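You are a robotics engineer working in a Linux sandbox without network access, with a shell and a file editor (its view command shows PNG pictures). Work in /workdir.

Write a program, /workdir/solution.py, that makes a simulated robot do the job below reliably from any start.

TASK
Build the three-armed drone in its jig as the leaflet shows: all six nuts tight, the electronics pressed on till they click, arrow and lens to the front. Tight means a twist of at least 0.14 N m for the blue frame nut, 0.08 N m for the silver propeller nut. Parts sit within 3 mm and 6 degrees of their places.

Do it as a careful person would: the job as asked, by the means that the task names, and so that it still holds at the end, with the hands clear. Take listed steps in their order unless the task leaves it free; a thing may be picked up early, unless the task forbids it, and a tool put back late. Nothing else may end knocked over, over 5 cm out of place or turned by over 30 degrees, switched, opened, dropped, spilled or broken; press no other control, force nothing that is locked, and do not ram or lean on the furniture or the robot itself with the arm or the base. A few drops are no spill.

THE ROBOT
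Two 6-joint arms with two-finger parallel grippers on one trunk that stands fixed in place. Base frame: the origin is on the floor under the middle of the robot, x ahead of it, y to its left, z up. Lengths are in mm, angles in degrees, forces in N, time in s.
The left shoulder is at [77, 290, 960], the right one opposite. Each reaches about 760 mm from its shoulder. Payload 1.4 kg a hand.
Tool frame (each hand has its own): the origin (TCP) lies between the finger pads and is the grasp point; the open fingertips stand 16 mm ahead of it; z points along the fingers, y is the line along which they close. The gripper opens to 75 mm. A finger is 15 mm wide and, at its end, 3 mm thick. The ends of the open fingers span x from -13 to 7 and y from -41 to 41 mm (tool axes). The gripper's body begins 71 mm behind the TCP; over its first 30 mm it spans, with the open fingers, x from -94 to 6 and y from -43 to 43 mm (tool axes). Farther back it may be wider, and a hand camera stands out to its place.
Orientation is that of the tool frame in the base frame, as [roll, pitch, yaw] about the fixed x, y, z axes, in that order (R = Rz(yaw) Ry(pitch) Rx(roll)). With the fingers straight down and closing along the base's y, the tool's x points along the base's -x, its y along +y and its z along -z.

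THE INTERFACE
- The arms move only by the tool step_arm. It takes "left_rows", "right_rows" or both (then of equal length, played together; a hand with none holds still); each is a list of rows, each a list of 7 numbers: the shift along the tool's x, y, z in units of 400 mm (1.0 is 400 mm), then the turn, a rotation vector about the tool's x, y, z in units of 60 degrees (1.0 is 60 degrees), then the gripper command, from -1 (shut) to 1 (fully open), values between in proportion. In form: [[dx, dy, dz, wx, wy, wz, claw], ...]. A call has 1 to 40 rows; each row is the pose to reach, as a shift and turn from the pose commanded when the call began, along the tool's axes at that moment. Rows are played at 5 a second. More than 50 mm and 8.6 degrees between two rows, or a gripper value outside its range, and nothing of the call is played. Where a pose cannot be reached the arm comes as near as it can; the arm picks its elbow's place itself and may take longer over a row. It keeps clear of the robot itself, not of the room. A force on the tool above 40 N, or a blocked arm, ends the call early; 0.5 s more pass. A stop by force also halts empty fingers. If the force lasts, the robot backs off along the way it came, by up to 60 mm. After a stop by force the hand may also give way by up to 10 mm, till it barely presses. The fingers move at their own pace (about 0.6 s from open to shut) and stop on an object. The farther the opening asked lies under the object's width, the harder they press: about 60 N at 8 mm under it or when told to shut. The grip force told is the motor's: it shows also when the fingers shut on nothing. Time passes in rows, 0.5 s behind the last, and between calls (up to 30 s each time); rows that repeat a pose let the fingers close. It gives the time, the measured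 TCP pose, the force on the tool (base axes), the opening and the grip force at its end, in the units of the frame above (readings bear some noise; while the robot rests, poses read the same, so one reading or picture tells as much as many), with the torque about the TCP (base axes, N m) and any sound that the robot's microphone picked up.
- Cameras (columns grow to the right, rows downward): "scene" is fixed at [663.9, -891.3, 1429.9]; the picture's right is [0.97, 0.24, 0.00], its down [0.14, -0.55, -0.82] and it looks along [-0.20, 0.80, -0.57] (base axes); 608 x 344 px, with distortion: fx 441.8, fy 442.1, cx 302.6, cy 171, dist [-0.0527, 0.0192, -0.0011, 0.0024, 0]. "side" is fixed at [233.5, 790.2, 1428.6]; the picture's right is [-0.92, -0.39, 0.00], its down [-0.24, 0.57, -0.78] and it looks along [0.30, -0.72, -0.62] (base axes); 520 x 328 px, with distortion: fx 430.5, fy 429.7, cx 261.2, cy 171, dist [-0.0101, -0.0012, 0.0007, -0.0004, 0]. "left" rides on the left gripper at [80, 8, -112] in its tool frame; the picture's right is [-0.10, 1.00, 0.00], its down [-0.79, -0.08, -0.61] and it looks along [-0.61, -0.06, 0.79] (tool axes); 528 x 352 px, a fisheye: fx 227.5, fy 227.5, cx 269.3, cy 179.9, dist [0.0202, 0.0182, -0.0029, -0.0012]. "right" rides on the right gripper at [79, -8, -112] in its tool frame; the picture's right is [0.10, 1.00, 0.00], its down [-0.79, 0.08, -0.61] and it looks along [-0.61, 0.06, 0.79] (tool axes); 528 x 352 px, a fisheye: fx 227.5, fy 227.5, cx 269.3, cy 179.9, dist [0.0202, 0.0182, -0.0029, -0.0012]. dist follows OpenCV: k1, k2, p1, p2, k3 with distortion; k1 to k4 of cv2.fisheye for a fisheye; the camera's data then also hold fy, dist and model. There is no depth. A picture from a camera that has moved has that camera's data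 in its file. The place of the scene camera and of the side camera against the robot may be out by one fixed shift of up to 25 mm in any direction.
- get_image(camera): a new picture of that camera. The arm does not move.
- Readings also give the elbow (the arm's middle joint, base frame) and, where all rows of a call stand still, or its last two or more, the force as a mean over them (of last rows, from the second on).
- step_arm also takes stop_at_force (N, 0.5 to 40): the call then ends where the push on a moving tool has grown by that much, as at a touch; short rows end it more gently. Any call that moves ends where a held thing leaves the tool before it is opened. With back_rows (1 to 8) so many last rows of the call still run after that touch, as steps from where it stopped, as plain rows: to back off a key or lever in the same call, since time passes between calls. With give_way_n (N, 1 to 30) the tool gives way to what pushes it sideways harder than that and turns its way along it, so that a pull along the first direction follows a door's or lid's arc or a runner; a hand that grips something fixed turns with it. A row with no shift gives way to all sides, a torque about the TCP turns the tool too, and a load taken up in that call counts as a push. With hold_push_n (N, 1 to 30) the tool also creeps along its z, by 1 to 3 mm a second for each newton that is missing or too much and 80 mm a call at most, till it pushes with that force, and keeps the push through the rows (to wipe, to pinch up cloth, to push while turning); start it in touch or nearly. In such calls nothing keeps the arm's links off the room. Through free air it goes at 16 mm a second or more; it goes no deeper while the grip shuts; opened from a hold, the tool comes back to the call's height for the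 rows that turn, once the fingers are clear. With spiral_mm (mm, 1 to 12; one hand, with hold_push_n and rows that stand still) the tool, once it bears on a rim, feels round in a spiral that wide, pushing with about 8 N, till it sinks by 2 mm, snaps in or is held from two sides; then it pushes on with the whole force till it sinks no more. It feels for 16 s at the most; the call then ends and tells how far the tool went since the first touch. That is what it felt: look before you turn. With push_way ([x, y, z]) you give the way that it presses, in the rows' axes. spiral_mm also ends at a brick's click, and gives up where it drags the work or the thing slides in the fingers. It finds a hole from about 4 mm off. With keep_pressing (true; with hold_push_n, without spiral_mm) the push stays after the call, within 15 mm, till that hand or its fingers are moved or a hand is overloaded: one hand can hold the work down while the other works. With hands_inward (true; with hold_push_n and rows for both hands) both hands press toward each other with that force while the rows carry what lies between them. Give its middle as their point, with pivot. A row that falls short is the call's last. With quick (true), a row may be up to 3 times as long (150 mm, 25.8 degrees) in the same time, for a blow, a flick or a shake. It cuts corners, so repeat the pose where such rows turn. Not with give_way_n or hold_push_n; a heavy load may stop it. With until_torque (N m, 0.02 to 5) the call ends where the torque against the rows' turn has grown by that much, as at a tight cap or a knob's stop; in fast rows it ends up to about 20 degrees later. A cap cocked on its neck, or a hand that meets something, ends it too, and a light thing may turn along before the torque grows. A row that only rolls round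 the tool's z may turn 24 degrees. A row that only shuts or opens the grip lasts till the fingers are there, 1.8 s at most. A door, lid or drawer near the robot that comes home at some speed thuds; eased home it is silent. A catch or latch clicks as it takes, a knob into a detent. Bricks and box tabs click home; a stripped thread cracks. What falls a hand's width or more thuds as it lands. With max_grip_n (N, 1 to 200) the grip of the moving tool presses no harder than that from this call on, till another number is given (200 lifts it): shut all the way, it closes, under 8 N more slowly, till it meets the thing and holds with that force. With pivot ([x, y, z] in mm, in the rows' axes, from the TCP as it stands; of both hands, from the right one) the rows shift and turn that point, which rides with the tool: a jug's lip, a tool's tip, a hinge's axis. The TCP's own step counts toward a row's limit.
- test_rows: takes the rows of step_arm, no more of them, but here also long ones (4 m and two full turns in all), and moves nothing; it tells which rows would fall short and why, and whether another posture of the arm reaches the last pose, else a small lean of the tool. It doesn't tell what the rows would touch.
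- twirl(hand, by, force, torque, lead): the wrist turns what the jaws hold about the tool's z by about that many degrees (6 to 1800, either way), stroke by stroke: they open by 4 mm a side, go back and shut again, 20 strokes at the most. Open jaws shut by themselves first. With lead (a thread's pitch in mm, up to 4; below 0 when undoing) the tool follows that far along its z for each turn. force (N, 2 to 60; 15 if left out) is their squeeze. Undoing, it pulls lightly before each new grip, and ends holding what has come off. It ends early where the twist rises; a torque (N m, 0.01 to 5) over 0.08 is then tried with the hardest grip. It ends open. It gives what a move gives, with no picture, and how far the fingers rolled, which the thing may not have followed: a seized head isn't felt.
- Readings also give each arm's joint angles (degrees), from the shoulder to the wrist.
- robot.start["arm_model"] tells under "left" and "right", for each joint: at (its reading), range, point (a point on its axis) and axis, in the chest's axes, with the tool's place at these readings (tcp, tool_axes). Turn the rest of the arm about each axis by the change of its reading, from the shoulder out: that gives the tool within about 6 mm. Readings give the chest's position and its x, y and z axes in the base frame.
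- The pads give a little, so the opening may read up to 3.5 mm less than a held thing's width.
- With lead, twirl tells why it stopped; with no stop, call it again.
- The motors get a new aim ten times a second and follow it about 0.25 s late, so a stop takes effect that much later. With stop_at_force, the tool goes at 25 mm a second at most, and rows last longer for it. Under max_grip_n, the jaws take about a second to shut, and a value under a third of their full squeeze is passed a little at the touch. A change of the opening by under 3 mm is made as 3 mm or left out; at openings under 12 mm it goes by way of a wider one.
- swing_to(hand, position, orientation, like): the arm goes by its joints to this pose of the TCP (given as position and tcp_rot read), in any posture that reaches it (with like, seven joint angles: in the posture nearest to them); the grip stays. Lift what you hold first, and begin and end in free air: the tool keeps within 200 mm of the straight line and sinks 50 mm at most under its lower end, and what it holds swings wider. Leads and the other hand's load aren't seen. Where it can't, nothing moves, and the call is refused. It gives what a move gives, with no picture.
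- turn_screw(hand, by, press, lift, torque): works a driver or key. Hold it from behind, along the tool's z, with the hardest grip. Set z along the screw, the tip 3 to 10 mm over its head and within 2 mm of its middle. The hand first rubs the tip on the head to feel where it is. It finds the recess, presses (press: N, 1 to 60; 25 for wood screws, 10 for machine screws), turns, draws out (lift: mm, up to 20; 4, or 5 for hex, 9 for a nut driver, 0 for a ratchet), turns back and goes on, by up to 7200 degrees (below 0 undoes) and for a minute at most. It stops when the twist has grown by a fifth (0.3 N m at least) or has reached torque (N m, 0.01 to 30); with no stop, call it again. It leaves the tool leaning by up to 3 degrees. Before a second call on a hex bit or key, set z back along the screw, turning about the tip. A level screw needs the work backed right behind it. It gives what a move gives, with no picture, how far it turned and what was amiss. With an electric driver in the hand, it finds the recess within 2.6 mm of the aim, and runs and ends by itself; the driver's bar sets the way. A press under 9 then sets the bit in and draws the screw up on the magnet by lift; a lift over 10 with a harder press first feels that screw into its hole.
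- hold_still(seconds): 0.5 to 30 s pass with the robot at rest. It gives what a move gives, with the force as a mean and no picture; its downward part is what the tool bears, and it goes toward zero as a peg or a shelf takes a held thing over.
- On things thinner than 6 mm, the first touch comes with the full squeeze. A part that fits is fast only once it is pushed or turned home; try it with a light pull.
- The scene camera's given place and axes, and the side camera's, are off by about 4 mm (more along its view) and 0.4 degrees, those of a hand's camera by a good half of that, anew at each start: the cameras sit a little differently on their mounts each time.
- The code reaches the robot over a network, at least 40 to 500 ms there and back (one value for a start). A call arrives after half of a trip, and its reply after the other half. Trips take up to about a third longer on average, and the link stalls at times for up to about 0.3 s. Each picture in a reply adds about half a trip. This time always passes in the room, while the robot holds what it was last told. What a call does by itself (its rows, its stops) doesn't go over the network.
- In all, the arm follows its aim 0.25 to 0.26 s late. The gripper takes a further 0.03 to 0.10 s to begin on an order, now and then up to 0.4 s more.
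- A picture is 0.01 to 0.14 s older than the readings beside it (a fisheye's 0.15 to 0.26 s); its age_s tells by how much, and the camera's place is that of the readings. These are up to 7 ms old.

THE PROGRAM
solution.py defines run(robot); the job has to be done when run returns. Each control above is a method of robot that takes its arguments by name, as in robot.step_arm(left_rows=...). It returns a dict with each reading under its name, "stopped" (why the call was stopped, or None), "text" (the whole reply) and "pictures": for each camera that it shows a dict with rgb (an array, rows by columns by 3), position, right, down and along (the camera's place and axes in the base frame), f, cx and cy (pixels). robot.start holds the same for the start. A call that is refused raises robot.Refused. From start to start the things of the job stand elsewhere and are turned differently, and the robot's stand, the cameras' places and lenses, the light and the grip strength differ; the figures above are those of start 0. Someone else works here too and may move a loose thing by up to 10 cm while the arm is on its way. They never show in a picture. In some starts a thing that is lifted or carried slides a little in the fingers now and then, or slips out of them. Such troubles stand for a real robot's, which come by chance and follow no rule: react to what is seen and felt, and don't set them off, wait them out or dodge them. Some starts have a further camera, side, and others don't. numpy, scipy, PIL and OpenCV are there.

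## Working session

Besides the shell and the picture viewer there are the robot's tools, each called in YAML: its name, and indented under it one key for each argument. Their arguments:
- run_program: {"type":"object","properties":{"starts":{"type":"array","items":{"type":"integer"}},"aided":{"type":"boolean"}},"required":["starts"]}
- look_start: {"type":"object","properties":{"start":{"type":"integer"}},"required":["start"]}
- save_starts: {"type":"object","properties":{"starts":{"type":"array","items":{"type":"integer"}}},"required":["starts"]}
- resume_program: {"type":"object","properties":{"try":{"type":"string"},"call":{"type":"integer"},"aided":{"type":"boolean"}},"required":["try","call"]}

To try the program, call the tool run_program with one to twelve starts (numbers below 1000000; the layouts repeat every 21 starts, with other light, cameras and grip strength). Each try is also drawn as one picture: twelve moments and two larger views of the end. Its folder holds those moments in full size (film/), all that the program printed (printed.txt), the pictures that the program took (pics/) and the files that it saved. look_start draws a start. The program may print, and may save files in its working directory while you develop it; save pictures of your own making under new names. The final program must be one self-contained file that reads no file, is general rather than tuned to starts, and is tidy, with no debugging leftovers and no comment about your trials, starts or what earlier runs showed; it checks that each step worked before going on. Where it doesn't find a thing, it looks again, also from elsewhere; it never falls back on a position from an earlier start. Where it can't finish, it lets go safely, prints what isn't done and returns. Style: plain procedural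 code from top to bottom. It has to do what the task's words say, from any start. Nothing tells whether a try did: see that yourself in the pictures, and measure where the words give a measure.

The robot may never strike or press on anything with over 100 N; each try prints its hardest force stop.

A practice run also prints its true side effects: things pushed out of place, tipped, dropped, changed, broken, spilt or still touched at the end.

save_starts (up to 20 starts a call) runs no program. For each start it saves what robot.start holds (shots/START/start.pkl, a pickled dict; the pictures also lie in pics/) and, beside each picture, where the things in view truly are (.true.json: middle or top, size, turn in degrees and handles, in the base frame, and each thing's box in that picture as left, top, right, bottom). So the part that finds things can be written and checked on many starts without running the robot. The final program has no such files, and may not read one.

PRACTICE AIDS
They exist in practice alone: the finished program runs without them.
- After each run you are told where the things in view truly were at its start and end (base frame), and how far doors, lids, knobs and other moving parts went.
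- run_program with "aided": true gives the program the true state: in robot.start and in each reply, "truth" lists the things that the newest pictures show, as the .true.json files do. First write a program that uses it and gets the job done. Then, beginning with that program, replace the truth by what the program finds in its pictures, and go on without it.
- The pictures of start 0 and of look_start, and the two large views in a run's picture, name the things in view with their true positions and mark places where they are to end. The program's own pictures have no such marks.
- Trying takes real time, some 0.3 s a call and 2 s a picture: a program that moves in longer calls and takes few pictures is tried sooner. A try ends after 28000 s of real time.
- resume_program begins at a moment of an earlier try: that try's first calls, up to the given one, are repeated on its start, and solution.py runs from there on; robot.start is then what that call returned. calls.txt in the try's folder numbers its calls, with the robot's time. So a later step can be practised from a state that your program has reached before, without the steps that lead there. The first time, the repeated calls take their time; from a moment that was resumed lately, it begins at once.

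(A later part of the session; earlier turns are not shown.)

run_program:
  starts: [212,213,214,215,216,217,218,219,220,221,222,223]
  aided: false

```text
start 212: the program ran to its end; ended at 2132 s after 959 calls; force stops 0; side effects: ma gate far tipped; ma gate far was pushed out of place; picture: runs/061_start212/film.png
truly, at the start (base frame, mm): motor arm middle [342.0, -163.0, 764.0], turned -89.0 degrees; orange propeller middle [517.0, -132.0, 746.0], turned -171.0 degrees; motor arm middle [407.0, -227.0, 764.0], turned -90.0 degrees; orange propeller middle [424.0, -345.0, 746.0], turned -21.0 degrees; motor arm middle [532.0, -231.0, 764.0], turned -75.0 degrees; orange propeller middle [687.0, -94.0, 746.0], turned 47.0 degrees; upper frame plate middle [428.0, 247.0, 764.0], turned -2.0 degrees; blue frame nut middle [383.0, 99.0, 748.0], turned -58.0 degrees; blue frame nut middle [317.0, 142.0, 748.0], turned -95.0 degrees; blue frame nut middle [352.0, -4.0, 748.0], turned -77.0 degrees; silver propeller nut middle [586.0, -25.0, 751.0], turned -84.0 degrees; silver propeller nut middle [546.0, -63.0, 751.0], turned -124.0 degrees; silver propeller nut middle [610.0, -114.0, 751.0], turned -92.0 degrees; flight controller middle [616.0, 340.0, 749.0], turned -139.0 degrees; flight battery middle [659.0, 129.0, 751.0], turned -133.0 degrees; nose camera middle [532.0, 136.0, 752.0], turned -163.0 degrees
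truly, at the end (base frame, mm): motor arm middle [571.0, 24.0, 795.0], turned -1.0 degrees; orange propeller middle [315.0, -4.0, 746.0], turned -90.0 degrees; motor arm middle [476.0, -51.0, 795.0], turned -89.0 degrees; orange propeller middle [424.0, -345.0, 746.0], turned -21.0 degrees; motor arm middle [475.0, 100.0, 795.0], turned 90.0 degrees; orange propeller middle [687.0, -94.0, 746.0], turned 47.0 degrees; upper frame plate middle [468.0, 24.0, 801.0], turned -90.0 degrees; blue frame nut middle [475.0, 69.0, 792.0], turned -161.0 degrees; blue frame nut middle [539.0, 25.0, 792.0], turned -86.0 degrees; blue frame nut middle [475.0, -19.0, 792.0], turned -123.0 degrees; silver propeller nut middle [401.0, -99.0, 751.0], turned -113.0 degrees; silver propeller nut middle [375.0, 136.0, 751.0], turned -80.0 degrees; silver propeller nut middle [610.0, -114.0, 751.0], turned -92.0 degrees; flight controller middle [477.0, 24.0, 793.0], turned -89.0 degrees; flight battery middle [433.0, 24.0, 795.0], turned 90.0 degrees; nose camera middle [394.0, 30.0, 797.0], turned -90.0 degrees
Setback: something near the arm has been moved.
Setback: the GPS is not where it was.
Setback: the GPS is not where it was.
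Setback: the GPS, tipped by (0, 90, 0) is not where it was.
Setback: the GPS, tipped by (0, 54, 0) is not where it was.
Setback: the fingers did not close on the GPS, tipped by (0, 180, 0).
Setback: the GPS, tipped by (0, 54, 0) is not where it was.
Setback: the GPS, tipped by (0, 54, 0) is not where it was.
Setback: the GPS is not where it was.
Setback: the GPS is not where it was.
Setback: the GPS, tipped by (0, 90, 0) is not where it was.
Setback: the GPS, tipped by (0, 90, 0) is not where it was.
Setback: the GPS, tipped by (0, 90, 0) is not where it was.
Setback: the GPS, tipped by (0, 90, 0) is not where it was.
Setback: the GPS, tipped by (0, 90, 0) is not where it was.
Setback: the GPS, tipped by (0, 90, 0) is not where it was.
Not done: GPS, propeller, propeller, propeller, propeller nut, propeller nut, propeller nut.

start 213: the program ran to its end; ended at 2651 s after 1206 calls; force stops 0; side effects: ma gate near tipped; ma gate near was pushed out of place; picture: runs/061_start213/film.png
truly, at the start (base frame, mm): motor arm middle [335.0, -224.0, 764.0], turned -88.0 degrees; orange propeller middle [489.0, -358.0, 745.0], turned -110.0 degrees; motor arm middle [419.0, -246.0, 764.0], turned -86.0 degrees; orange propeller middle [652.0, -270.0, 746.0], turned -66.0 degrees; motor arm middle [469.0, -222.0, 764.0], turned -90.0 degrees; orange propeller middle [391.0, -100.0, 746.0], turned -134.0 degrees; upper frame plate middle [355.0, 324.0, 766.0], turned -15.0 degrees; blue frame nut middle [411.0, 132.0, 748.0], turned -89.0 degrees; blue frame nut middle [344.0, 15.0, 748.0], turned 42.0 degrees; blue frame nut middle [341.0, 52.0, 748.0], turned -90.0 degrees; silver propeller nut middle [538.0, -106.0, 751.0], turned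 -80.0 degrees; silver propeller nut middle [604.0, -106.0, 751.0], turned -88.0 degrees; silver propeller nut middle [514.0, -149.0, 751.0], turned -123.0 degrees; flight controller middle [688.0, 1.0, 749.0], turned -163.0 degrees; flight battery middle [664.0, 129.0, 751.0], turned -146.0 degrees; nose camera middle [584.0, 150.0, 752.0], turned -84.0 degrees
truly, at the end (base frame, mm): motor arm middle [475.0, -51.0, 795.0], turned -90.0 degrees; orange propeller middle [477.0, 150.0, 804.0], turned -111.0 degrees; motor arm middle [476.0, 100.0, 795.0], turned 89.0 degrees; orange propeller middle [620.0, 23.0, 804.0], turned -44.0 degrees; motor arm middle [571.0, 24.0, 795.0], turned -1.0 degrees; orange propeller middle [474.0, -101.0, 804.0], turned -137.0 degrees; upper frame plate middle [469.0, 24.0, 801.0], turned -91.0 degrees; blue frame nut middle [539.0, 24.0, 792.0], turned 179.0 degrees; blue frame nut middle [476.0, 69.0, 792.0], turned 162.0 degrees; blue frame nut middle [475.0, -19.0, 792.0], turned -115.0 degrees; silver propeller nut middle [475.0, -101.0, 818.0], turned 38.0 degrees; silver propeller nut middle [621.0, 23.0, 818.0], turned -89.0 degrees; silver propeller nut middle [477.0, 150.0, 818.0], turned 144.0 degrees; flight controller middle [478.0, 24.0, 793.0], turned -91.0 degrees; flight battery middle [434.0, 25.0, 795.0], turned -90.0 degrees; nose camera middle [395.0, 31.0, 797.0], turned -91.0 degrees
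Setback: the controller slipped out of the fingers.
Setback: the battery is not where it was.
Setback: the fingers do not get round the propeller.
The drone is built.

start 214: the program ran to its end; ended at 1997 s after 990 calls; force stops 0; side effects: none; picture: runs/061_start214/film.png
truly, at the start (base frame, mm): motor arm middle [337.0, -318.0, 764.0], turned -106.0 degrees; orange propeller middle [671.0, -255.0, 746.0], turned -139.0 degrees; motor arm middle [406.0, -285.0, 764.0], turned -91.0 degrees; orange propeller middle [742.0, -330.0, 744.0], turned 12.0 degrees; motor arm middle [463.0, -323.0, 764.0], turned -84.0 degrees; orange propeller middle [520.0, -276.0, 746.0], turned 104.0 degrees; upper frame plate middle [407.0, 200.0, 766.0], turned -46.0 degrees; blue frame nut middle [387.0, 74.0, 748.0], turned 141.0 degrees; blue frame nut middle [325.0, 38.0, 748.0], turned -83.0 degrees; blue frame nut middle [373.0, -82.0, 748.0], turned -26.0 degrees; silver propeller nut middle [599.0, -130.0, 751.0], turned -105.0 degrees; silver propeller nut middle [575.0, -212.0, 751.0], turned -91.0 degrees; silver propeller nut middle [542.0, -165.0, 751.0], turned 99.0 degrees; flight controller middle [618.0, 36.0, 749.0], turned -86.0 degrees; flight battery middle [590.0, 168.0, 751.0], turned 148.0 degrees; nose camera middle [469.0, -423.0, 752.0], turned 71.0 degrees
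truly, at the end (base frame, mm): motor arm middle [571.0, -74.0, 795.0], turned 0.0 degrees; orange propeller middle [671.0, -255.0, 746.0], turned -139.0 degrees; motor arm middle [476.0, -151.0, 795.0], turned -89.0 degrees; orange propeller middle [742.0, -330.0, 744.0], turned 12.0 degrees; motor arm middle [476.0, 0.0, 795.0], turned 88.0 degrees; orange propeller middle [520.0, -276.0, 746.0], turned 104.0 degrees; upper frame plate middle [468.0, -76.0, 801.0], turned -90.0 degrees; blue frame nut middle [475.0, -119.0, 792.0], turned 97.0 degrees; blue frame nut middle [474.0, -31.0, 792.0], turned -56.0 degrees; blue frame nut middle [539.0, -75.0, 792.0], turned -128.0 degrees; silver propeller nut middle [376.0, -222.0, 751.0], turned -48.0 degrees; silver propeller nut middle [575.0, -212.0, 751.0], turned -91.0 degrees; silver propeller nut middle [355.0, 59.0, 751.0], turned 161.0 degrees; flight controller middle [477.0, -76.0, 793.0], turned -90.0 degrees; flight battery middle [433.0, -76.0, 795.0], turned 90.0 degrees; nose camera middle [394.0, -70.0, 797.0], turned -89.0 degrees
Setback: the fingers stop on something beside the frame nut.
Setback: the fingers stop on something beside the frame nut.
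Setback: the receiver does not click.
Setback: the fingers did not close on the GPS.
Setback: no way to reach the GPS.
Setback: no way to reach the GPS.
Setback: no way to reach the GPS.
Setback: no way to reach the GPS.
Setback: no way to reach the GPS.
Setback: no way to reach the GPS.
Setback: no way to reach the GPS.
Setback: no way to reach the GPS.
Setback: no way to reach the GPS.
Setback: no way to reach the GPS.
Setback: no way to reach the GPS.
Setback: no way to reach the GPS.
Setback: no way to reach the GPS.
Setback: no way to reach the GPS.
Not done: GPS, propeller, propeller, propeller, propeller nut, propeller nut, propeller nut.

start 215: the program ran to its end; ended at 2799 s after 1116 calls; force stops 0; side effects: none; picture: runs/061_start215/film.png
truly, at the start (base frame, mm): motor arm middle [341.0, -192.0, 764.0], turned -95.0 degrees; orange propeller middle [698.0, -22.0, 746.0], turned 149.0 degrees; motor arm middle [427.0, -256.0, 764.0], turned -86.0 degrees; orange propeller middle [556.0, -315.0, 746.0], turned -118.0 degrees; motor arm middle [484.0, -236.0, 764.0], turned 93.0 degrees; orange propeller middle [665.0, -188.0, 746.0], turned 4.0 degrees; upper frame plate middle [402.0, 331.0, 766.0], turned -23.0 degrees; blue frame nut middle [371.0, 153.0, 748.0], turned -96.0 degrees; blue frame nut middle [330.0, 96.0, 748.0], turned -170.0 degrees; blue frame nut middle [359.0, 51.0, 748.0], turned -85.0 degrees; silver propeller nut middle [577.0, -60.0, 751.0], turned -7.0 degrees; silver propeller nut middle [574.0, -105.0, 751.0], turned -117.0 degrees; silver propeller nut middle [661.0, 49.0, 751.0], turned -81.0 degrees; flight controller middle [328.0, -66.0, 749.0], turned -177.0 degrees; flight battery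 middle [678.0, 121.0, 751.0], turned 168.0 degrees; nose camera middle [410.0, -151.0, 752.0], turned 77.0 degrees
truly, at the end (base frame, mm): motor arm middle [570.0, 24.0, 795.0], turned -1.0 degrees; orange propeller middle [475.0, 150.0, 804.0], turned -135.0 degrees; motor arm middle [475.0, -51.0, 795.0], turned -89.0 degrees; orange propeller middle [476.0, -102.0, 804.0], turned -137.0 degrees; motor arm middle [475.0, 100.0, 795.0], turned 90.0 degrees; orange propeller middle [620.0, 23.0, 804.0], turned 121.0 degrees; upper frame plate middle [468.0, 24.0, 801.0], turned -90.0 degrees; blue frame nut middle [475.0, 69.0, 792.0], turned 174.0 degrees; blue frame nut middle [474.0, -19.0, 792.0], turned 116.0 degrees; blue frame nut middle [539.0, 24.0, 792.0], turned 178.0 degrees; silver propeller nut middle [620.0, 23.0, 818.0], turned 99.0 degrees; silver propeller nut middle [477.0, -102.0, 818.0], turned -85.0 degrees; silver propeller nut middle [475.0, 150.0, 818.0], turned 25.0 degrees; flight controller middle [477.0, 24.0, 793.0], turned -90.0 degrees; flight battery middle [433.0, 24.0, 795.0], turned 90.0 degrees; nose camera middle [394.0, 31.0, 797.0], turned -90.0 degrees
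Setback: something near the frame nut has been moved.
The drone is built.

start 216: the program ran to its end; ended at 3158 s after 1190 calls; force stops 0; side effects: none; picture: runs/061_start216/film.png
truly, at the start (base frame, mm): motor arm middle [341.0, -222.0, 764.0], turned -93.0 degrees; orange propeller middle [525.0, -308.0, 746.0], turned 94.0 degrees; motor arm middle [420.0, -147.0, 764.0], turned -90.0 degrees; orange propeller middle [712.0, -122.0, 744.0], turned -86.0 degrees; motor arm middle [464.0, -212.0, 764.0], turned -91.0 degrees; orange propeller middle [704.0, 54.0, 744.0], turned 125.0 degrees; upper frame plate middle [423.0, 366.0, 761.0], turned -176.0 degrees; blue frame nut middle [419.0, 111.0, 748.0], turned -88.0 degrees; blue frame nut middle [352.0, 124.0, 748.0], turned 79.0 degrees; blue frame nut middle [385.0, 74.0, 748.0], turned -15.0 degrees; silver propeller nut middle [524.0, -69.0, 751.0], turned -155.0 degrees; silver propeller nut middle [591.0, -123.0, 751.0], turned 15.0 degrees; silver propeller nut middle [622.0, -88.0, 751.0], turned -82.0 degrees; flight controller middle [569.0, 318.0, 749.0], turned 132.0 degrees; flight battery middle [574.0, 255.0, 751.0], turned -173.0 degrees; nose camera middle [547.0, 125.0, 752.0], turned 35.0 degrees
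truly, at the end (base frame, mm): motor arm middle [570.0, 24.0, 795.0], turned -1.0 degrees; orange propeller middle [477.0, -102.0, 804.0], turned -137.0 degrees; motor arm middle [476.0, 100.0, 795.0], turned 89.0 degrees; orange propeller middle [620.0, 23.0, 804.0], turned -66.0 degrees; motor arm middle [476.0, -51.0, 795.0], turned -88.0 degrees; orange propeller middle [478.0, 150.0, 804.0], turned -138.0 degrees; upper frame plate middle [468.0, 24.0, 801.0], turned -91.0 degrees; blue frame nut middle [474.0, -19.0, 792.0], turned -169.0 degrees; blue frame nut middle [475.0, 69.0, 792.0], turned 29.0 degrees; blue frame nut middle [539.0, 24.0, 792.0], turned -30.0 degrees; silver propeller nut middle [477.0, 150.0, 818.0], turned -141.0 degrees; silver propeller nut middle [477.0, -102.0, 818.0], turned 31.0 degrees; silver propeller nut middle [620.0, 23.0, 818.0], turned -47.0 degrees; flight controller middle [477.0, 24.0, 793.0], turned -91.0 degrees; flight battery middle [433.0, 25.0, 795.0], turned 89.0 degrees; nose camera middle [394.0, 31.0, 797.0], turned -91.0 degrees
Setback: the propeller nut is not where it was.
The drone is built.

start 217: the program ran to its end; ended at 3287 s after 1208 calls; force stops 0; side effects: none; picture: runs/061_start217/film.png
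truly, at the start (base frame, mm): motor arm middle [347.0, -153.0, 764.0], turned -96.0 degrees; orange propeller middle [585.0, -321.0, 745.0], turned -12.0 degrees; motor arm middle [411.0, -214.0, 764.0], turned -75.0 degrees; orange propeller middle [295.0, -145.0, 745.0], turned -88.0 degrees; motor arm middle [487.0, -186.0, 764.0], turned -91.0 degrees; orange propeller middle [570.0, -207.0, 746.0], turned 70.0 degrees; upper frame plate middle [422.0, 371.0, 765.0], turned 156.0 degrees; blue frame nut middle [391.0, 168.0, 748.0], turned 124.0 degrees; blue frame nut middle [403.0, 209.0, 748.0], turned -73.0 degrees; blue frame nut middle [353.0, 14.0, 748.0], turned -61.0 degrees; silver propeller nut middle [579.0, 30.0, 751.0], turned -97.0 degrees; silver propeller nut middle [527.0, -20.0, 751.0], turned -66.0 degrees; silver propeller nut middle [642.0, -27.0, 751.0], turned -68.0 degrees; flight controller middle [332.0, -41.0, 749.0], turned 130.0 degrees; flight battery middle [606.0, 141.0, 751.0], turned 167.0 degrees; nose camera middle [547.0, -93.0, 752.0], turned 155.0 degrees
truly, at the end (base frame, mm): motor arm middle [477.0, 150.0, 795.0], turned 89.0 degrees; orange propeller middle [476.0, -51.0, 804.0], turned 45.0 degrees; motor arm middle [571.0, 73.0, 795.0], turned -2.0 degrees; orange propeller middle [477.0, 200.0, 804.0], turned 43.0 degrees; motor arm middle [475.0, -1.0, 795.0], turned -90.0 degrees; orange propeller middle [621.0, 72.0, 804.0], turned -42.0 degrees; upper frame plate middle [468.0, 74.0, 801.0], turned -90.0 degrees; blue frame nut middle [539.0, 74.0, 792.0], turned 27.0 degrees; blue frame nut middle [475.0, 31.0, 792.0], turned -164.0 degrees; blue frame nut middle [476.0, 119.0, 792.0], turned -100.0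 degrees; silver propeller nut middle [478.0, 200.0, 818.0], turned -114.0 degrees; silver propeller nut middle [476.0, -51.0, 818.0], turned -38.0 degrees; silver propeller nut middle [621.0, 71.0, 818.0], turned -71.0 degrees; flight controller middle [477.0, 74.0, 793.0], turned -91.0 degrees; flight battery middle [433.0, 75.0, 795.0], turned 90.0 degrees; nose camera middle [394.0, 81.0, 797.0], turned -91.0 degrees
The drone is built.

start 218: the program ran to its end; ended at 2747 s after 1149 calls; force stops 0; side effects: none; picture: runs/061_start218/film.png
truly, at the start (base frame, mm): motor arm middle [491.0, -201.0, 764.0], turned -38.0 degrees; orange propeller middle [674.0, -184.0, 744.0], turned 84.0 degrees; motor arm middle [557.0, -175.0, 764.0], turned -46.0 degrees; orange propeller middle [698.0, 42.0, 746.0], turned -53.0 degrees; motor arm middle [579.0, -98.0, 764.0], turned -54.0 degrees; orange propeller middle [391.0, -86.0, 746.0], turned 90.0 degrees; upper frame plate middle [264.0, 424.0, 760.0], turned -49.0 degrees; blue frame nut middle [181.0, 111.0, 748.0], turned -44.0 degrees; blue frame nut middle [303.0, 3.0, 748.0], turned -65.0 degrees; blue frame nut middle [261.0, -23.0, 748.0], turned -13.0 degrees; silver propeller nut middle [523.0, 26.0, 751.0], turned -44.0 degrees; silver propeller nut middle [579.0, -7.0, 751.0], turned -42.0 degrees; silver propeller nut middle [595.0, 135.0, 751.0], turned -77.0 degrees; flight controller middle [431.0, 196.0, 749.0], turned -128.0 degrees; flight battery middle [397.0, 269.0, 751.0], turned 0.0 degrees; nose camera middle [252.0, 126.0, 752.0], turned -87.0 degrees
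truly, at the end (base frame, mm): motor arm middle [338.0, 126.0, 795.0], turned 132.0 degrees; orange propeller middle [479.0, -17.0, 804.0], turned 91.0 degrees; motor arm middle [443.0, 18.0, 795.0], turned -44.0 degrees; orange propeller middle [493.0, 173.0, 804.0], turned 179.0 degrees; motor arm middle [457.0, 138.0, 795.0], turned 45.0 degrees; orange propeller middle [305.0, 163.0, 804.0], turned 86.0 degrees; upper frame plate middle [384.0, 66.0, 801.0], turned -46.0 degrees; blue frame nut middle [435.0, 116.0, 792.0], turned 45.0 degrees; blue frame nut middle [420.0, 39.0, 792.0], turned -147.0 degrees; blue frame nut middle [358.0, 102.0, 792.0], turned -96.0 degrees; silver propeller nut middle [304.0, 163.0, 818.0], turned -28.0 degrees; silver propeller nut middle [479.0, -17.0, 818.0], turned -40.0 degrees; silver propeller nut middle [492.0, 174.0, 818.0], turned -31.0 degrees; flight controller middle [390.0, 72.0, 793.0], turned -46.0 degrees; flight battery middle [359.0, 42.0, 795.0], turned -47.0 degrees; nose camera middle [327.0, 19.0, 797.0], turned -46.0 degrees
Setback: the GPS is not where it was.
Setback: the GPS is not where it was.
Setback: the propeller slipped out of the fingers.
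The drone is built.

start 219: the program ran to its end; ended at 2773 s after 1045 calls; force stops 0; side effects: none; picture: runs/061_start219/film.png
truly, at the start (base frame, mm): motor arm middle [330.0, -243.0, 764.0], turned -98.0 degrees; orange propeller middle [690.0, 20.0, 746.0], turned 77.0 degrees; motor arm middle [404.0, -283.0, 764.0], turned -97.0 degrees; orange propeller middle [422.0, -424.0, 746.0], turned -3.0 degrees; motor arm middle [475.0, -274.0, 764.0], turned -76.0 degrees; orange propeller middle [609.0, -264.0, 746.0], turned 44.0 degrees; upper frame plate middle [433.0, 240.0, 768.0], turned -90.0 degrees; blue frame nut middle [380.0, 116.0, 748.0], turned 117.0 degrees; blue frame nut middle [350.0, -22.0, 748.0], turned -71.0 degrees; blue frame nut middle [392.0, 57.0, 748.0], turned -102.0 degrees; silver propeller nut middle [552.0, -141.0, 751.0], turned 19.0 degrees; silver propeller nut middle [588.0, -169.0, 751.0], turned -75.0 degrees; silver propeller nut middle [620.0, -131.0, 751.0], turned -56.0 degrees; flight controller middle [602.0, 51.0, 749.0], turned -86.0 degrees; flight battery middle [717.0, 289.0, 750.0], turned 58.0 degrees; nose camera middle [532.0, 82.0, 752.0], turned -114.0 degrees
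truly, at the end (base frame, mm): motor arm middle [570.0, -27.0, 795.0], turned -1.0 degrees; orange propeller middle [620.0, -27.0, 804.0], turned 127.0 degrees; motor arm middle [475.0, -100.0, 795.0], turned -89.0 degrees; orange propeller middle [475.0, -151.0, 804.0], turned 44.0 degrees; motor arm middle [476.0, 50.0, 795.0], turned 89.0 degrees; orange propeller middle [477.0, 100.0, 804.0], turned 44.0 degrees; upper frame plate middle [468.0, -26.0, 801.0], turned -91.0 degrees; blue frame nut middle [474.0, -69.0, 792.0], turned 88.0 degrees; blue frame nut middle [539.0, -26.0, 792.0], turned 147.0 degrees; blue frame nut middle [475.0, 19.0, 792.0], turned 147.0 degrees; silver propeller nut middle [476.0, -151.0, 818.0], turned 65.0 degrees; silver propeller nut middle [477.0, 100.0, 818.0], turned -91.0 degrees; silver propeller nut middle [621.0, -27.0, 818.0], turned -58.0 degrees; flight controller middle [477.0, -26.0, 793.0], turned -90.0 degrees; flight battery middle [433.0, -25.0, 795.0], turned 90.0 degrees; nose camera middle [394.0, -19.0, 797.0], turned -91.0 degrees
Setback: the propeller nut is not where it was.
The drone is built.

start 220: the program ran to its end; ended at 2573 s after 1076 calls; force stops 0; side effects: none; picture: runs/061_start220/film.png
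truly, at the start (base frame, mm): motor arm middle [356.0, -328.0, 764.0], turned 84.0 degrees; orange propeller middle [730.0, -347.0, 744.0], turned -129.0 degrees; motor arm middle [422.0, -325.0, 764.0], turned -92.0 degrees; orange propeller middle [394.0, -471.0, 745.0], turned -177.0 degrees; motor arm middle [568.0, -294.0, 764.0], turned -107.0 degrees; orange propeller middle [651.0, -230.0, 746.0], turned 86.0 degrees; upper frame plate middle [452.0, 164.0, 765.0], turned -175.0 degrees; blue frame nut middle [323.0, 99.0, 748.0], turned -74.0 degrees; blue frame nut middle [334.0, -17.0, 748.0], turned 67.0 degrees; blue frame nut middle [375.0, -9.0, 748.0], turned 109.0 degrees; silver propeller nut middle [530.0, -156.0, 751.0], turned -98.0 degrees; silver propeller nut middle [539.0, -192.0, 751.0], turned -58.0 degrees; silver propeller nut middle [592.0, -159.0, 751.0], turned -110.0 degrees; flight controller middle [383.0, -186.0, 749.0], turned 1.0 degrees; flight battery middle [574.0, 192.0, 751.0], turned -73.0 degrees; nose camera middle [655.0, 60.0, 752.0], turned -13.0 degrees
truly, at the end (base frame, mm): motor arm middle [475.0, -151.0, 795.0], turned -90.0 degrees; orange propeller middle [621.0, -77.0, 804.0], turned 176.0 degrees; motor arm middle [477.0, 0.0, 795.0], turned 89.0 degrees; orange propeller middle [478.0, 51.0, 804.0], turned -131.0 degrees; motor arm middle [571.0, -76.0, 795.0], turned -1.0 degrees; orange propeller middle [476.0, -201.0, 804.0], turned -76.0 degrees; upper frame plate middle [468.0, -76.0, 801.0], turned -91.0 degrees; blue frame nut middle [475.0, -119.0, 792.0], turned -145.0 degrees; blue frame nut middle [476.0, -31.0, 792.0], turned 135.0 degrees; blue frame nut middle [539.0, -76.0, 792.0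], turned 52.0 degrees; silver propeller nut middle [476.0, -201.0, 818.0], turned 51.0 degrees; silver propeller nut middle [621.0, -77.0, 818.0], turned 112.0 degrees; silver propeller nut middle [478.0, 51.0, 818.0], turned -123.0 degrees; flight controller middle [477.0, -76.0, 793.0], turned -90.0 degrees; flight battery middle [433.0, -75.0, 795.0], turned -91.0 degrees; nose camera middle [394.0, -69.0, 797.0], turned -90.0 degrees
The drone is built.

start 221: the program ran to its end; ended at 708 s after 301 calls; force stops 0; side effects: none; picture: runs/061_start221/film.png
truly, at the start (base frame, mm): motor arm middle [356.0, -261.0, 764.0], turned -89.0 degrees; orange propeller middle [586.0, -358.0, 746.0], turned 112.0 degrees; motor arm middle [402.0, -302.0, 764.0], turned -92.0 degrees; orange propeller middle [677.0, -212.0, 746.0], turned 34.0 degrees; motor arm middle [472.0, -255.0, 764.0], turned 99.0 degrees; orange propeller middle [675.0, -362.0, 746.0], turned -66.0 degrees; upper frame plate middle [502.0, 302.0, 764.0], turned 124.0 degrees; blue frame nut middle [332.0, 115.0, 748.0], turned -119.0 degrees; blue frame nut middle [372.0, 94.0, 748.0], turned 90.0 degrees; blue frame nut middle [428.0, 108.0, 748.0], turned -79.0 degrees; silver propeller nut middle [535.0, -146.0, 751.0], turned -105.0 degrees; silver propeller nut middle [585.0, -112.0, 751.0], turned -161.0 degrees; silver propeller nut middle [642.0, -108.0, 751.0], turned -87.0 degrees; flight controller middle [533.0, -254.0, 749.0], turned 88.0 degrees; flight battery middle [687.0, -12.0, 751.0], turned -14.0 degrees; nose camera middle [342.0, -130.0, 752.0], turned 169.0 degrees
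truly, at the end (base frame, mm): motor arm middle [356.0, -261.0, 764.0], turned -89.0 degrees; orange propeller middle [586.0, -358.0, 746.0], turned 112.0 degrees; motor arm middle [476.0, 50.0, 795.0], turned 90.0 degrees; orange propeller middle [677.0, -212.0, 746.0], turned 34.0 degrees; motor arm middle [475.0, -102.0, 795.0], turned -91.0 degrees; orange propeller middle [675.0, -362.0, 746.0], turned -66.0 degrees; upper frame plate middle [502.0, 302.0, 764.0], turned 124.0 degrees; blue frame nut middle [332.0, 115.0, 748.0], turned -119.0 degrees; blue frame nut middle [372.0, 94.0, 748.0], turned 90.0 degrees; blue frame nut middle [428.0, 108.0, 748.0], turned -79.0 degrees; silver propeller nut middle [356.0, -91.0, 751.0], turned -106.0 degrees; silver propeller nut middle [414.0, 50.0, 751.0], turned -160.0 degrees; silver propeller nut middle [642.0, -108.0, 751.0], turned -87.0 degrees; flight controller middle [533.0, -254.0, 749.0], turned 88.0 degrees; flight battery middle [414.0, -171.0, 751.0], turned -93.0 degrees; nose camera middle [342.0, -130.0, 752.0], turned 169.0 degrees
Setback: the fingers do not get round the battery.
Setback: the arm is not where it was.
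Setback: the arm is not where it was.
Setback: the arm is not where it was.
Setback: the arm is not where it was.
Setback: the arm is not where it was.
Setback: the arm is not where it was.
Setback: the arm is not where it was.
Setback: the arm is not where it was.
Setback: the arm is not where it was.
Setback: the arm is not where it was.
Setback: the arm is not where it was.
Setback: the arm is not where it was.
Setback: the arm is not where it was.
Setback: the arm is not where it was.
Setback: the arm is not where it was.
Not done: arm, plate, frame nut, frame nut, frame nut, battery, controller, camera, receiver, antenna, GPS, propeller, propeller, propeller, propeller nut, propeller nut, propeller nut.

start 222: the program ran to its end; ended at 2620 s after 1063 calls; force stops 0; side effects: none; picture: runs/061_start222/film.png
truly, at the start (base frame, mm): motor arm middle [348.0, -227.0, 764.0], turned -104.0 degrees; orange propeller middle [339.0, -93.0, 746.0], turned 3.0 degrees; motor arm middle [412.0, -218.0, 764.0], turned -88.0 degrees; orange propeller middle [639.0, -129.0, 746.0], turned 87.0 degrees; motor arm middle [555.0, -246.0, 764.0], turned -72.0 degrees; orange propeller middle [529.0, -364.0, 744.0], turned 169.0 degrees; upper frame plate middle [427.0, 290.0, 768.0], turned -7.0 degrees; blue frame nut middle [362.0, 173.0, 748.0], turned 130.0 degrees; blue frame nut middle [414.0, 130.0, 748.0], turned -65.0 degrees; blue frame nut middle [378.0, 49.0, 748.0], turned -64.0 degrees; silver propeller nut middle [548.0, -86.0, 751.0], turned -52.0 degrees; silver propeller nut middle [613.0, -39.0, 751.0], turned -145.0 degrees; silver propeller nut middle [668.0, 52.0, 751.0], turned 150.0 degrees; flight controller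 middle [603.0, 193.0, 749.0], turned -69.0 degrees; flight battery middle [360.0, -28.0, 751.0], turned -20.0 degrees; nose camera middle [324.0, 248.0, 752.0], turned -51.0 degrees
truly, at the end (base frame, mm): motor arm middle [571.0, 23.0, 795.0], turned -1.0 degrees; orange propeller middle [477.0, 150.0, 804.0], turned 45.0 degrees; motor arm middle [475.0, -51.0, 795.0], turned -89.0 degrees; orange propeller middle [621.0, 22.0, 804.0], turned 115.0 degrees; motor arm middle [476.0, 100.0, 795.0], turned 89.0 degrees; orange propeller middle [476.0, -101.0, 804.0], turned 151.0 degrees; upper frame plate middle [468.0, 24.0, 801.0], turned -90.0 degrees; blue frame nut middle [474.0, -19.0, 792.0], turned -4.0 degrees; blue frame nut middle [475.0, 69.0, 792.0], turned -140.0 degrees; blue frame nut middle [539.0, 24.0, 792.0], turned -18.0 degrees; silver propeller nut middle [621.0, 22.0, 818.0], turned -115.0 degrees; silver propeller nut middle [476.0, -101.0, 818.0], turned 122.0 degrees; silver propeller nut middle [477.0, 150.0, 818.0], turned 75.0 degrees; flight controller middle [477.0, 24.0, 793.0], turned -91.0 degrees; flight battery middle [433.0, 25.0, 795.0], turned 89.0 degrees; nose camera middle [394.0, 31.0, 797.0], turned -91.0 degrees
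The drone is built.

start 223: the program ran to its end; ended at 2694 s after 1075 calls; force stops 0; side effects: none; picture: runs/061_start223/film.png
truly, at the start (base frame, mm): motor arm middle [328.0, -279.0, 764.0], turned -83.0 degrees; orange propeller middle [441.0, -214.0, 746.0], turned 1.0 degrees; motor arm middle [407.0, -306.0, 764.0], turned -77.0 degrees; orange propeller middle [700.0, -328.0, 745.0], turned 27.0 degrees; motor arm middle [532.0, -285.0, 764.0], turned -92.0 degrees; orange propeller middle [522.0, -468.0, 744.0], turned 170.0 degrees; upper frame plate middle [519.0, 273.0, 760.0], turned 25.0 degrees; blue frame nut middle [382.0, 5.0, 748.0], turned -44.0 degrees; blue frame nut middle [383.0, -93.0, 748.0], turned -96.0 degrees; blue frame nut middle [338.0, -1.0, 748.0], turned -108.0 degrees; silver propeller nut middle [613.0, -141.0, 751.0], turned -70.0 degrees; silver propeller nut middle [590.0, -263.0, 751.0], turned -121.0 degrees; silver propeller nut middle [650.0, -124.0, 751.0], turned 106.0 degrees; flight controller middle [699.0, -41.0, 749.0], turned -40.0 degrees; flight battery middle [550.0, 122.0, 751.0], turned -48.0 degrees; nose camera middle [340.0, -136.0, 752.0], turned 1.0 degrees
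truly, at the end (base frame, mm): motor arm middle [476.0, -151.0, 795.0], turned -88.0 degrees; orange propeller middle [479.0, 51.0, 804.0], turned -27.0 degrees; motor arm middle [477.0, 1.0, 795.0], turned 88.0 degrees; orange propeller middle [621.0, -78.0, 804.0], turned 179.0 degrees; motor arm middle [571.0, -76.0, 795.0], turned -1.0 degrees; orange propeller middle [477.0, -201.0, 804.0], turned -133.0 degrees; upper frame plate middle [468.0, -75.0, 801.0], turned -91.0 degrees; blue frame nut middle [475.0, -31.0, 792.0], turned -36.0 degrees; blue frame nut middle [539.0, -76.0, 792.0], turned 70.0 degrees; blue frame nut middle [474.0, -119.0, 792.0], turned -63.0 degrees; silver propeller nut middle [621.0, -78.0, 818.0], turned -87.0 degrees; silver propeller nut middle [479.0, 51.0, 818.0], turned -78.0 degrees; silver propeller nut middle [478.0, -201.0, 818.0], turned 169.0 degrees; flight controller middle [477.0, -75.0, 793.0], turned -91.0 degrees; flight battery middle [433.0, -74.0, 795.0], turned -91.0 degrees; nose camera middle [394.0, -68.0, 797.0], turned -91.0 degrees
Setback: the fingers did not close on the propeller.
The drone is built.
```

```bash
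cd /workdir; cp solution.py bak/solution_061.py; cp -r src bak/src_061; cat runs/061_start212/printed.txt | tail -30; ls runs/061_start212
```

```text
Setback: something near the arm has been moved.
Setback: the GPS is not where it was.
Setback: the GPS is not where it was.
Setback: the GPS, tipped by (0, 90, 0) is not where it was.
Setback: the GPS, tipped by (0, 54, 0) is not where it was.
Setback: the fingers did not close on the GPS, tipped by (0, 180, 0).
Setback: the GPS, tipped by (0, 54, 0) is not where it was.
Setback: the GPS, tipped by (0, 54, 0) is not where it was.
Setback: the GPS is not where it was.
Setback: the GPS is not where it was.
Setback: the GPS, tipped by (0, 90, 0) is not where it was.
Setback: the GPS, tipped by (0, 90, 0) is not where it was.
Setback: the GPS, tipped by (0, 90, 0) is not where it was.
Setback: the GPS, tipped by (0, 90, 0) is not where it was.
Setback: the GPS, tipped by (0, 90, 0) is not where it was.
Setback: the GPS, tipped by (0, 90, 0) is not where it was.
Not done: GPS, propeller, propeller, propeller, propeller nut, propeller nut, propeller nut.
calls.txt
film
film.png
pics
printed.txt
solution.py
```

View /workdir/runs/061_start213/film.png

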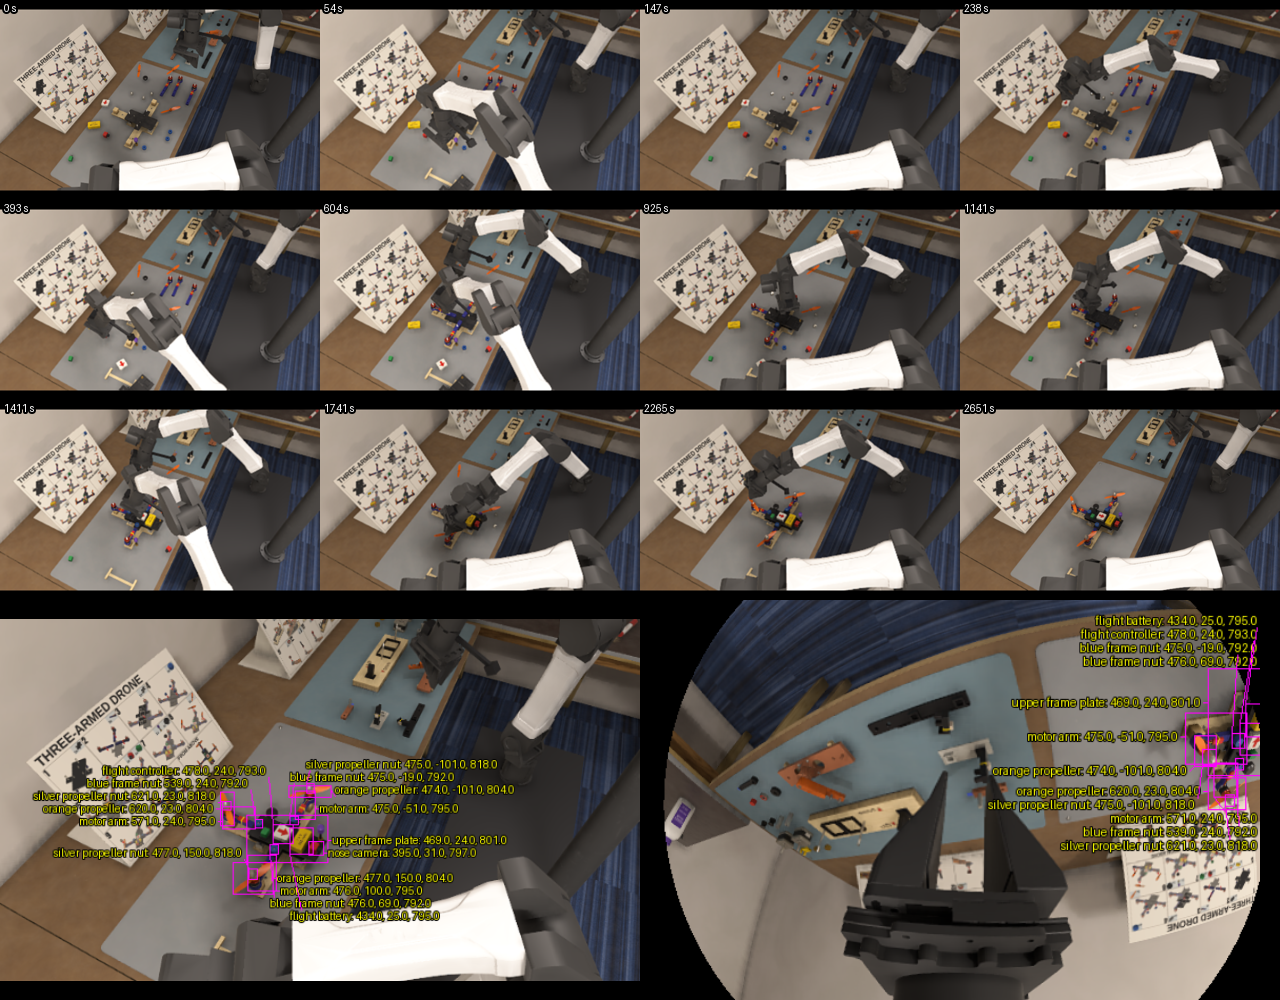

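View /workdir/runs/061_start212/film.png

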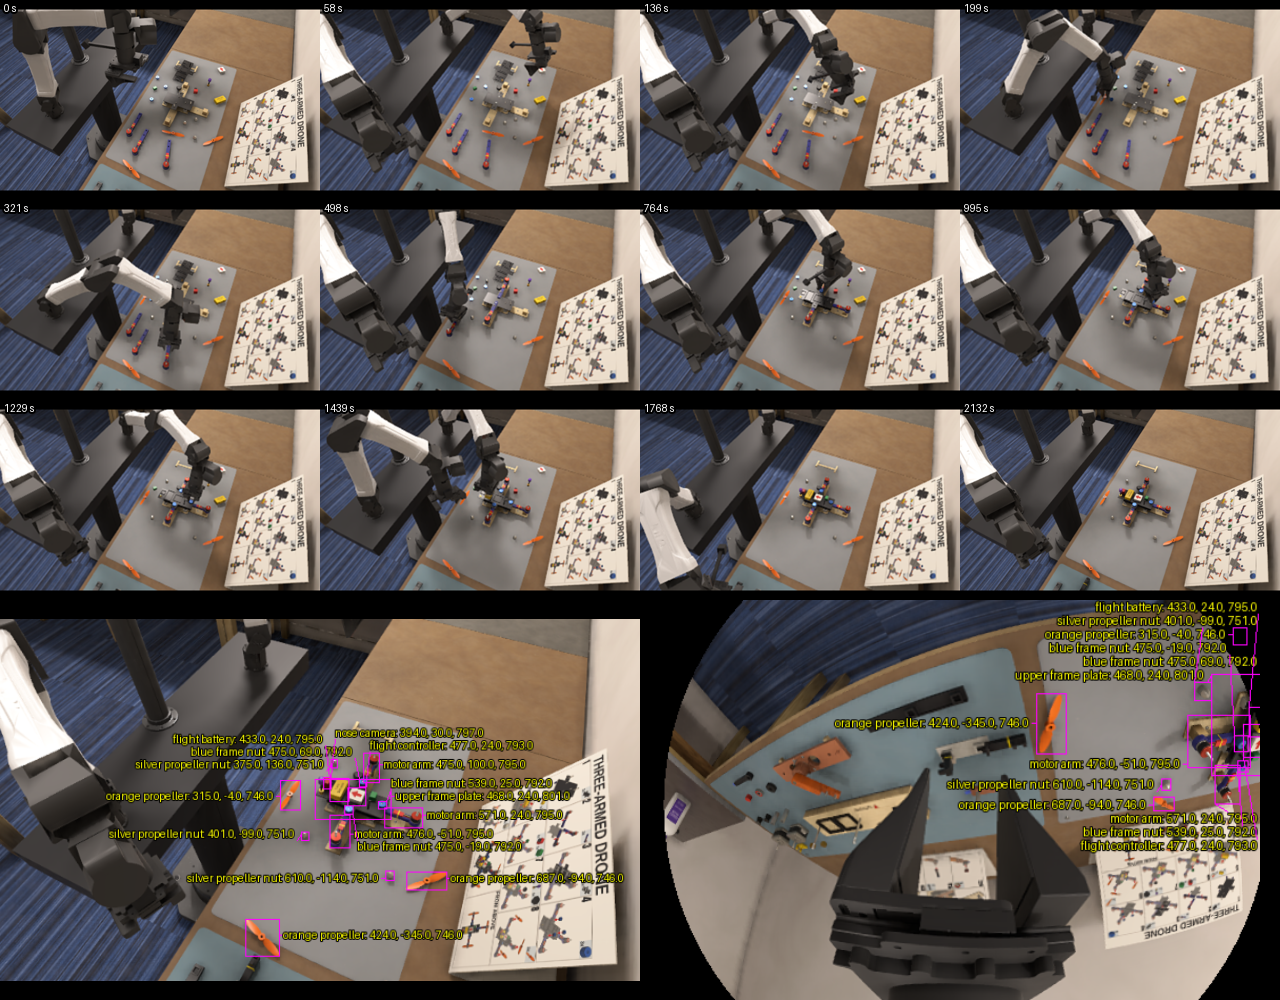

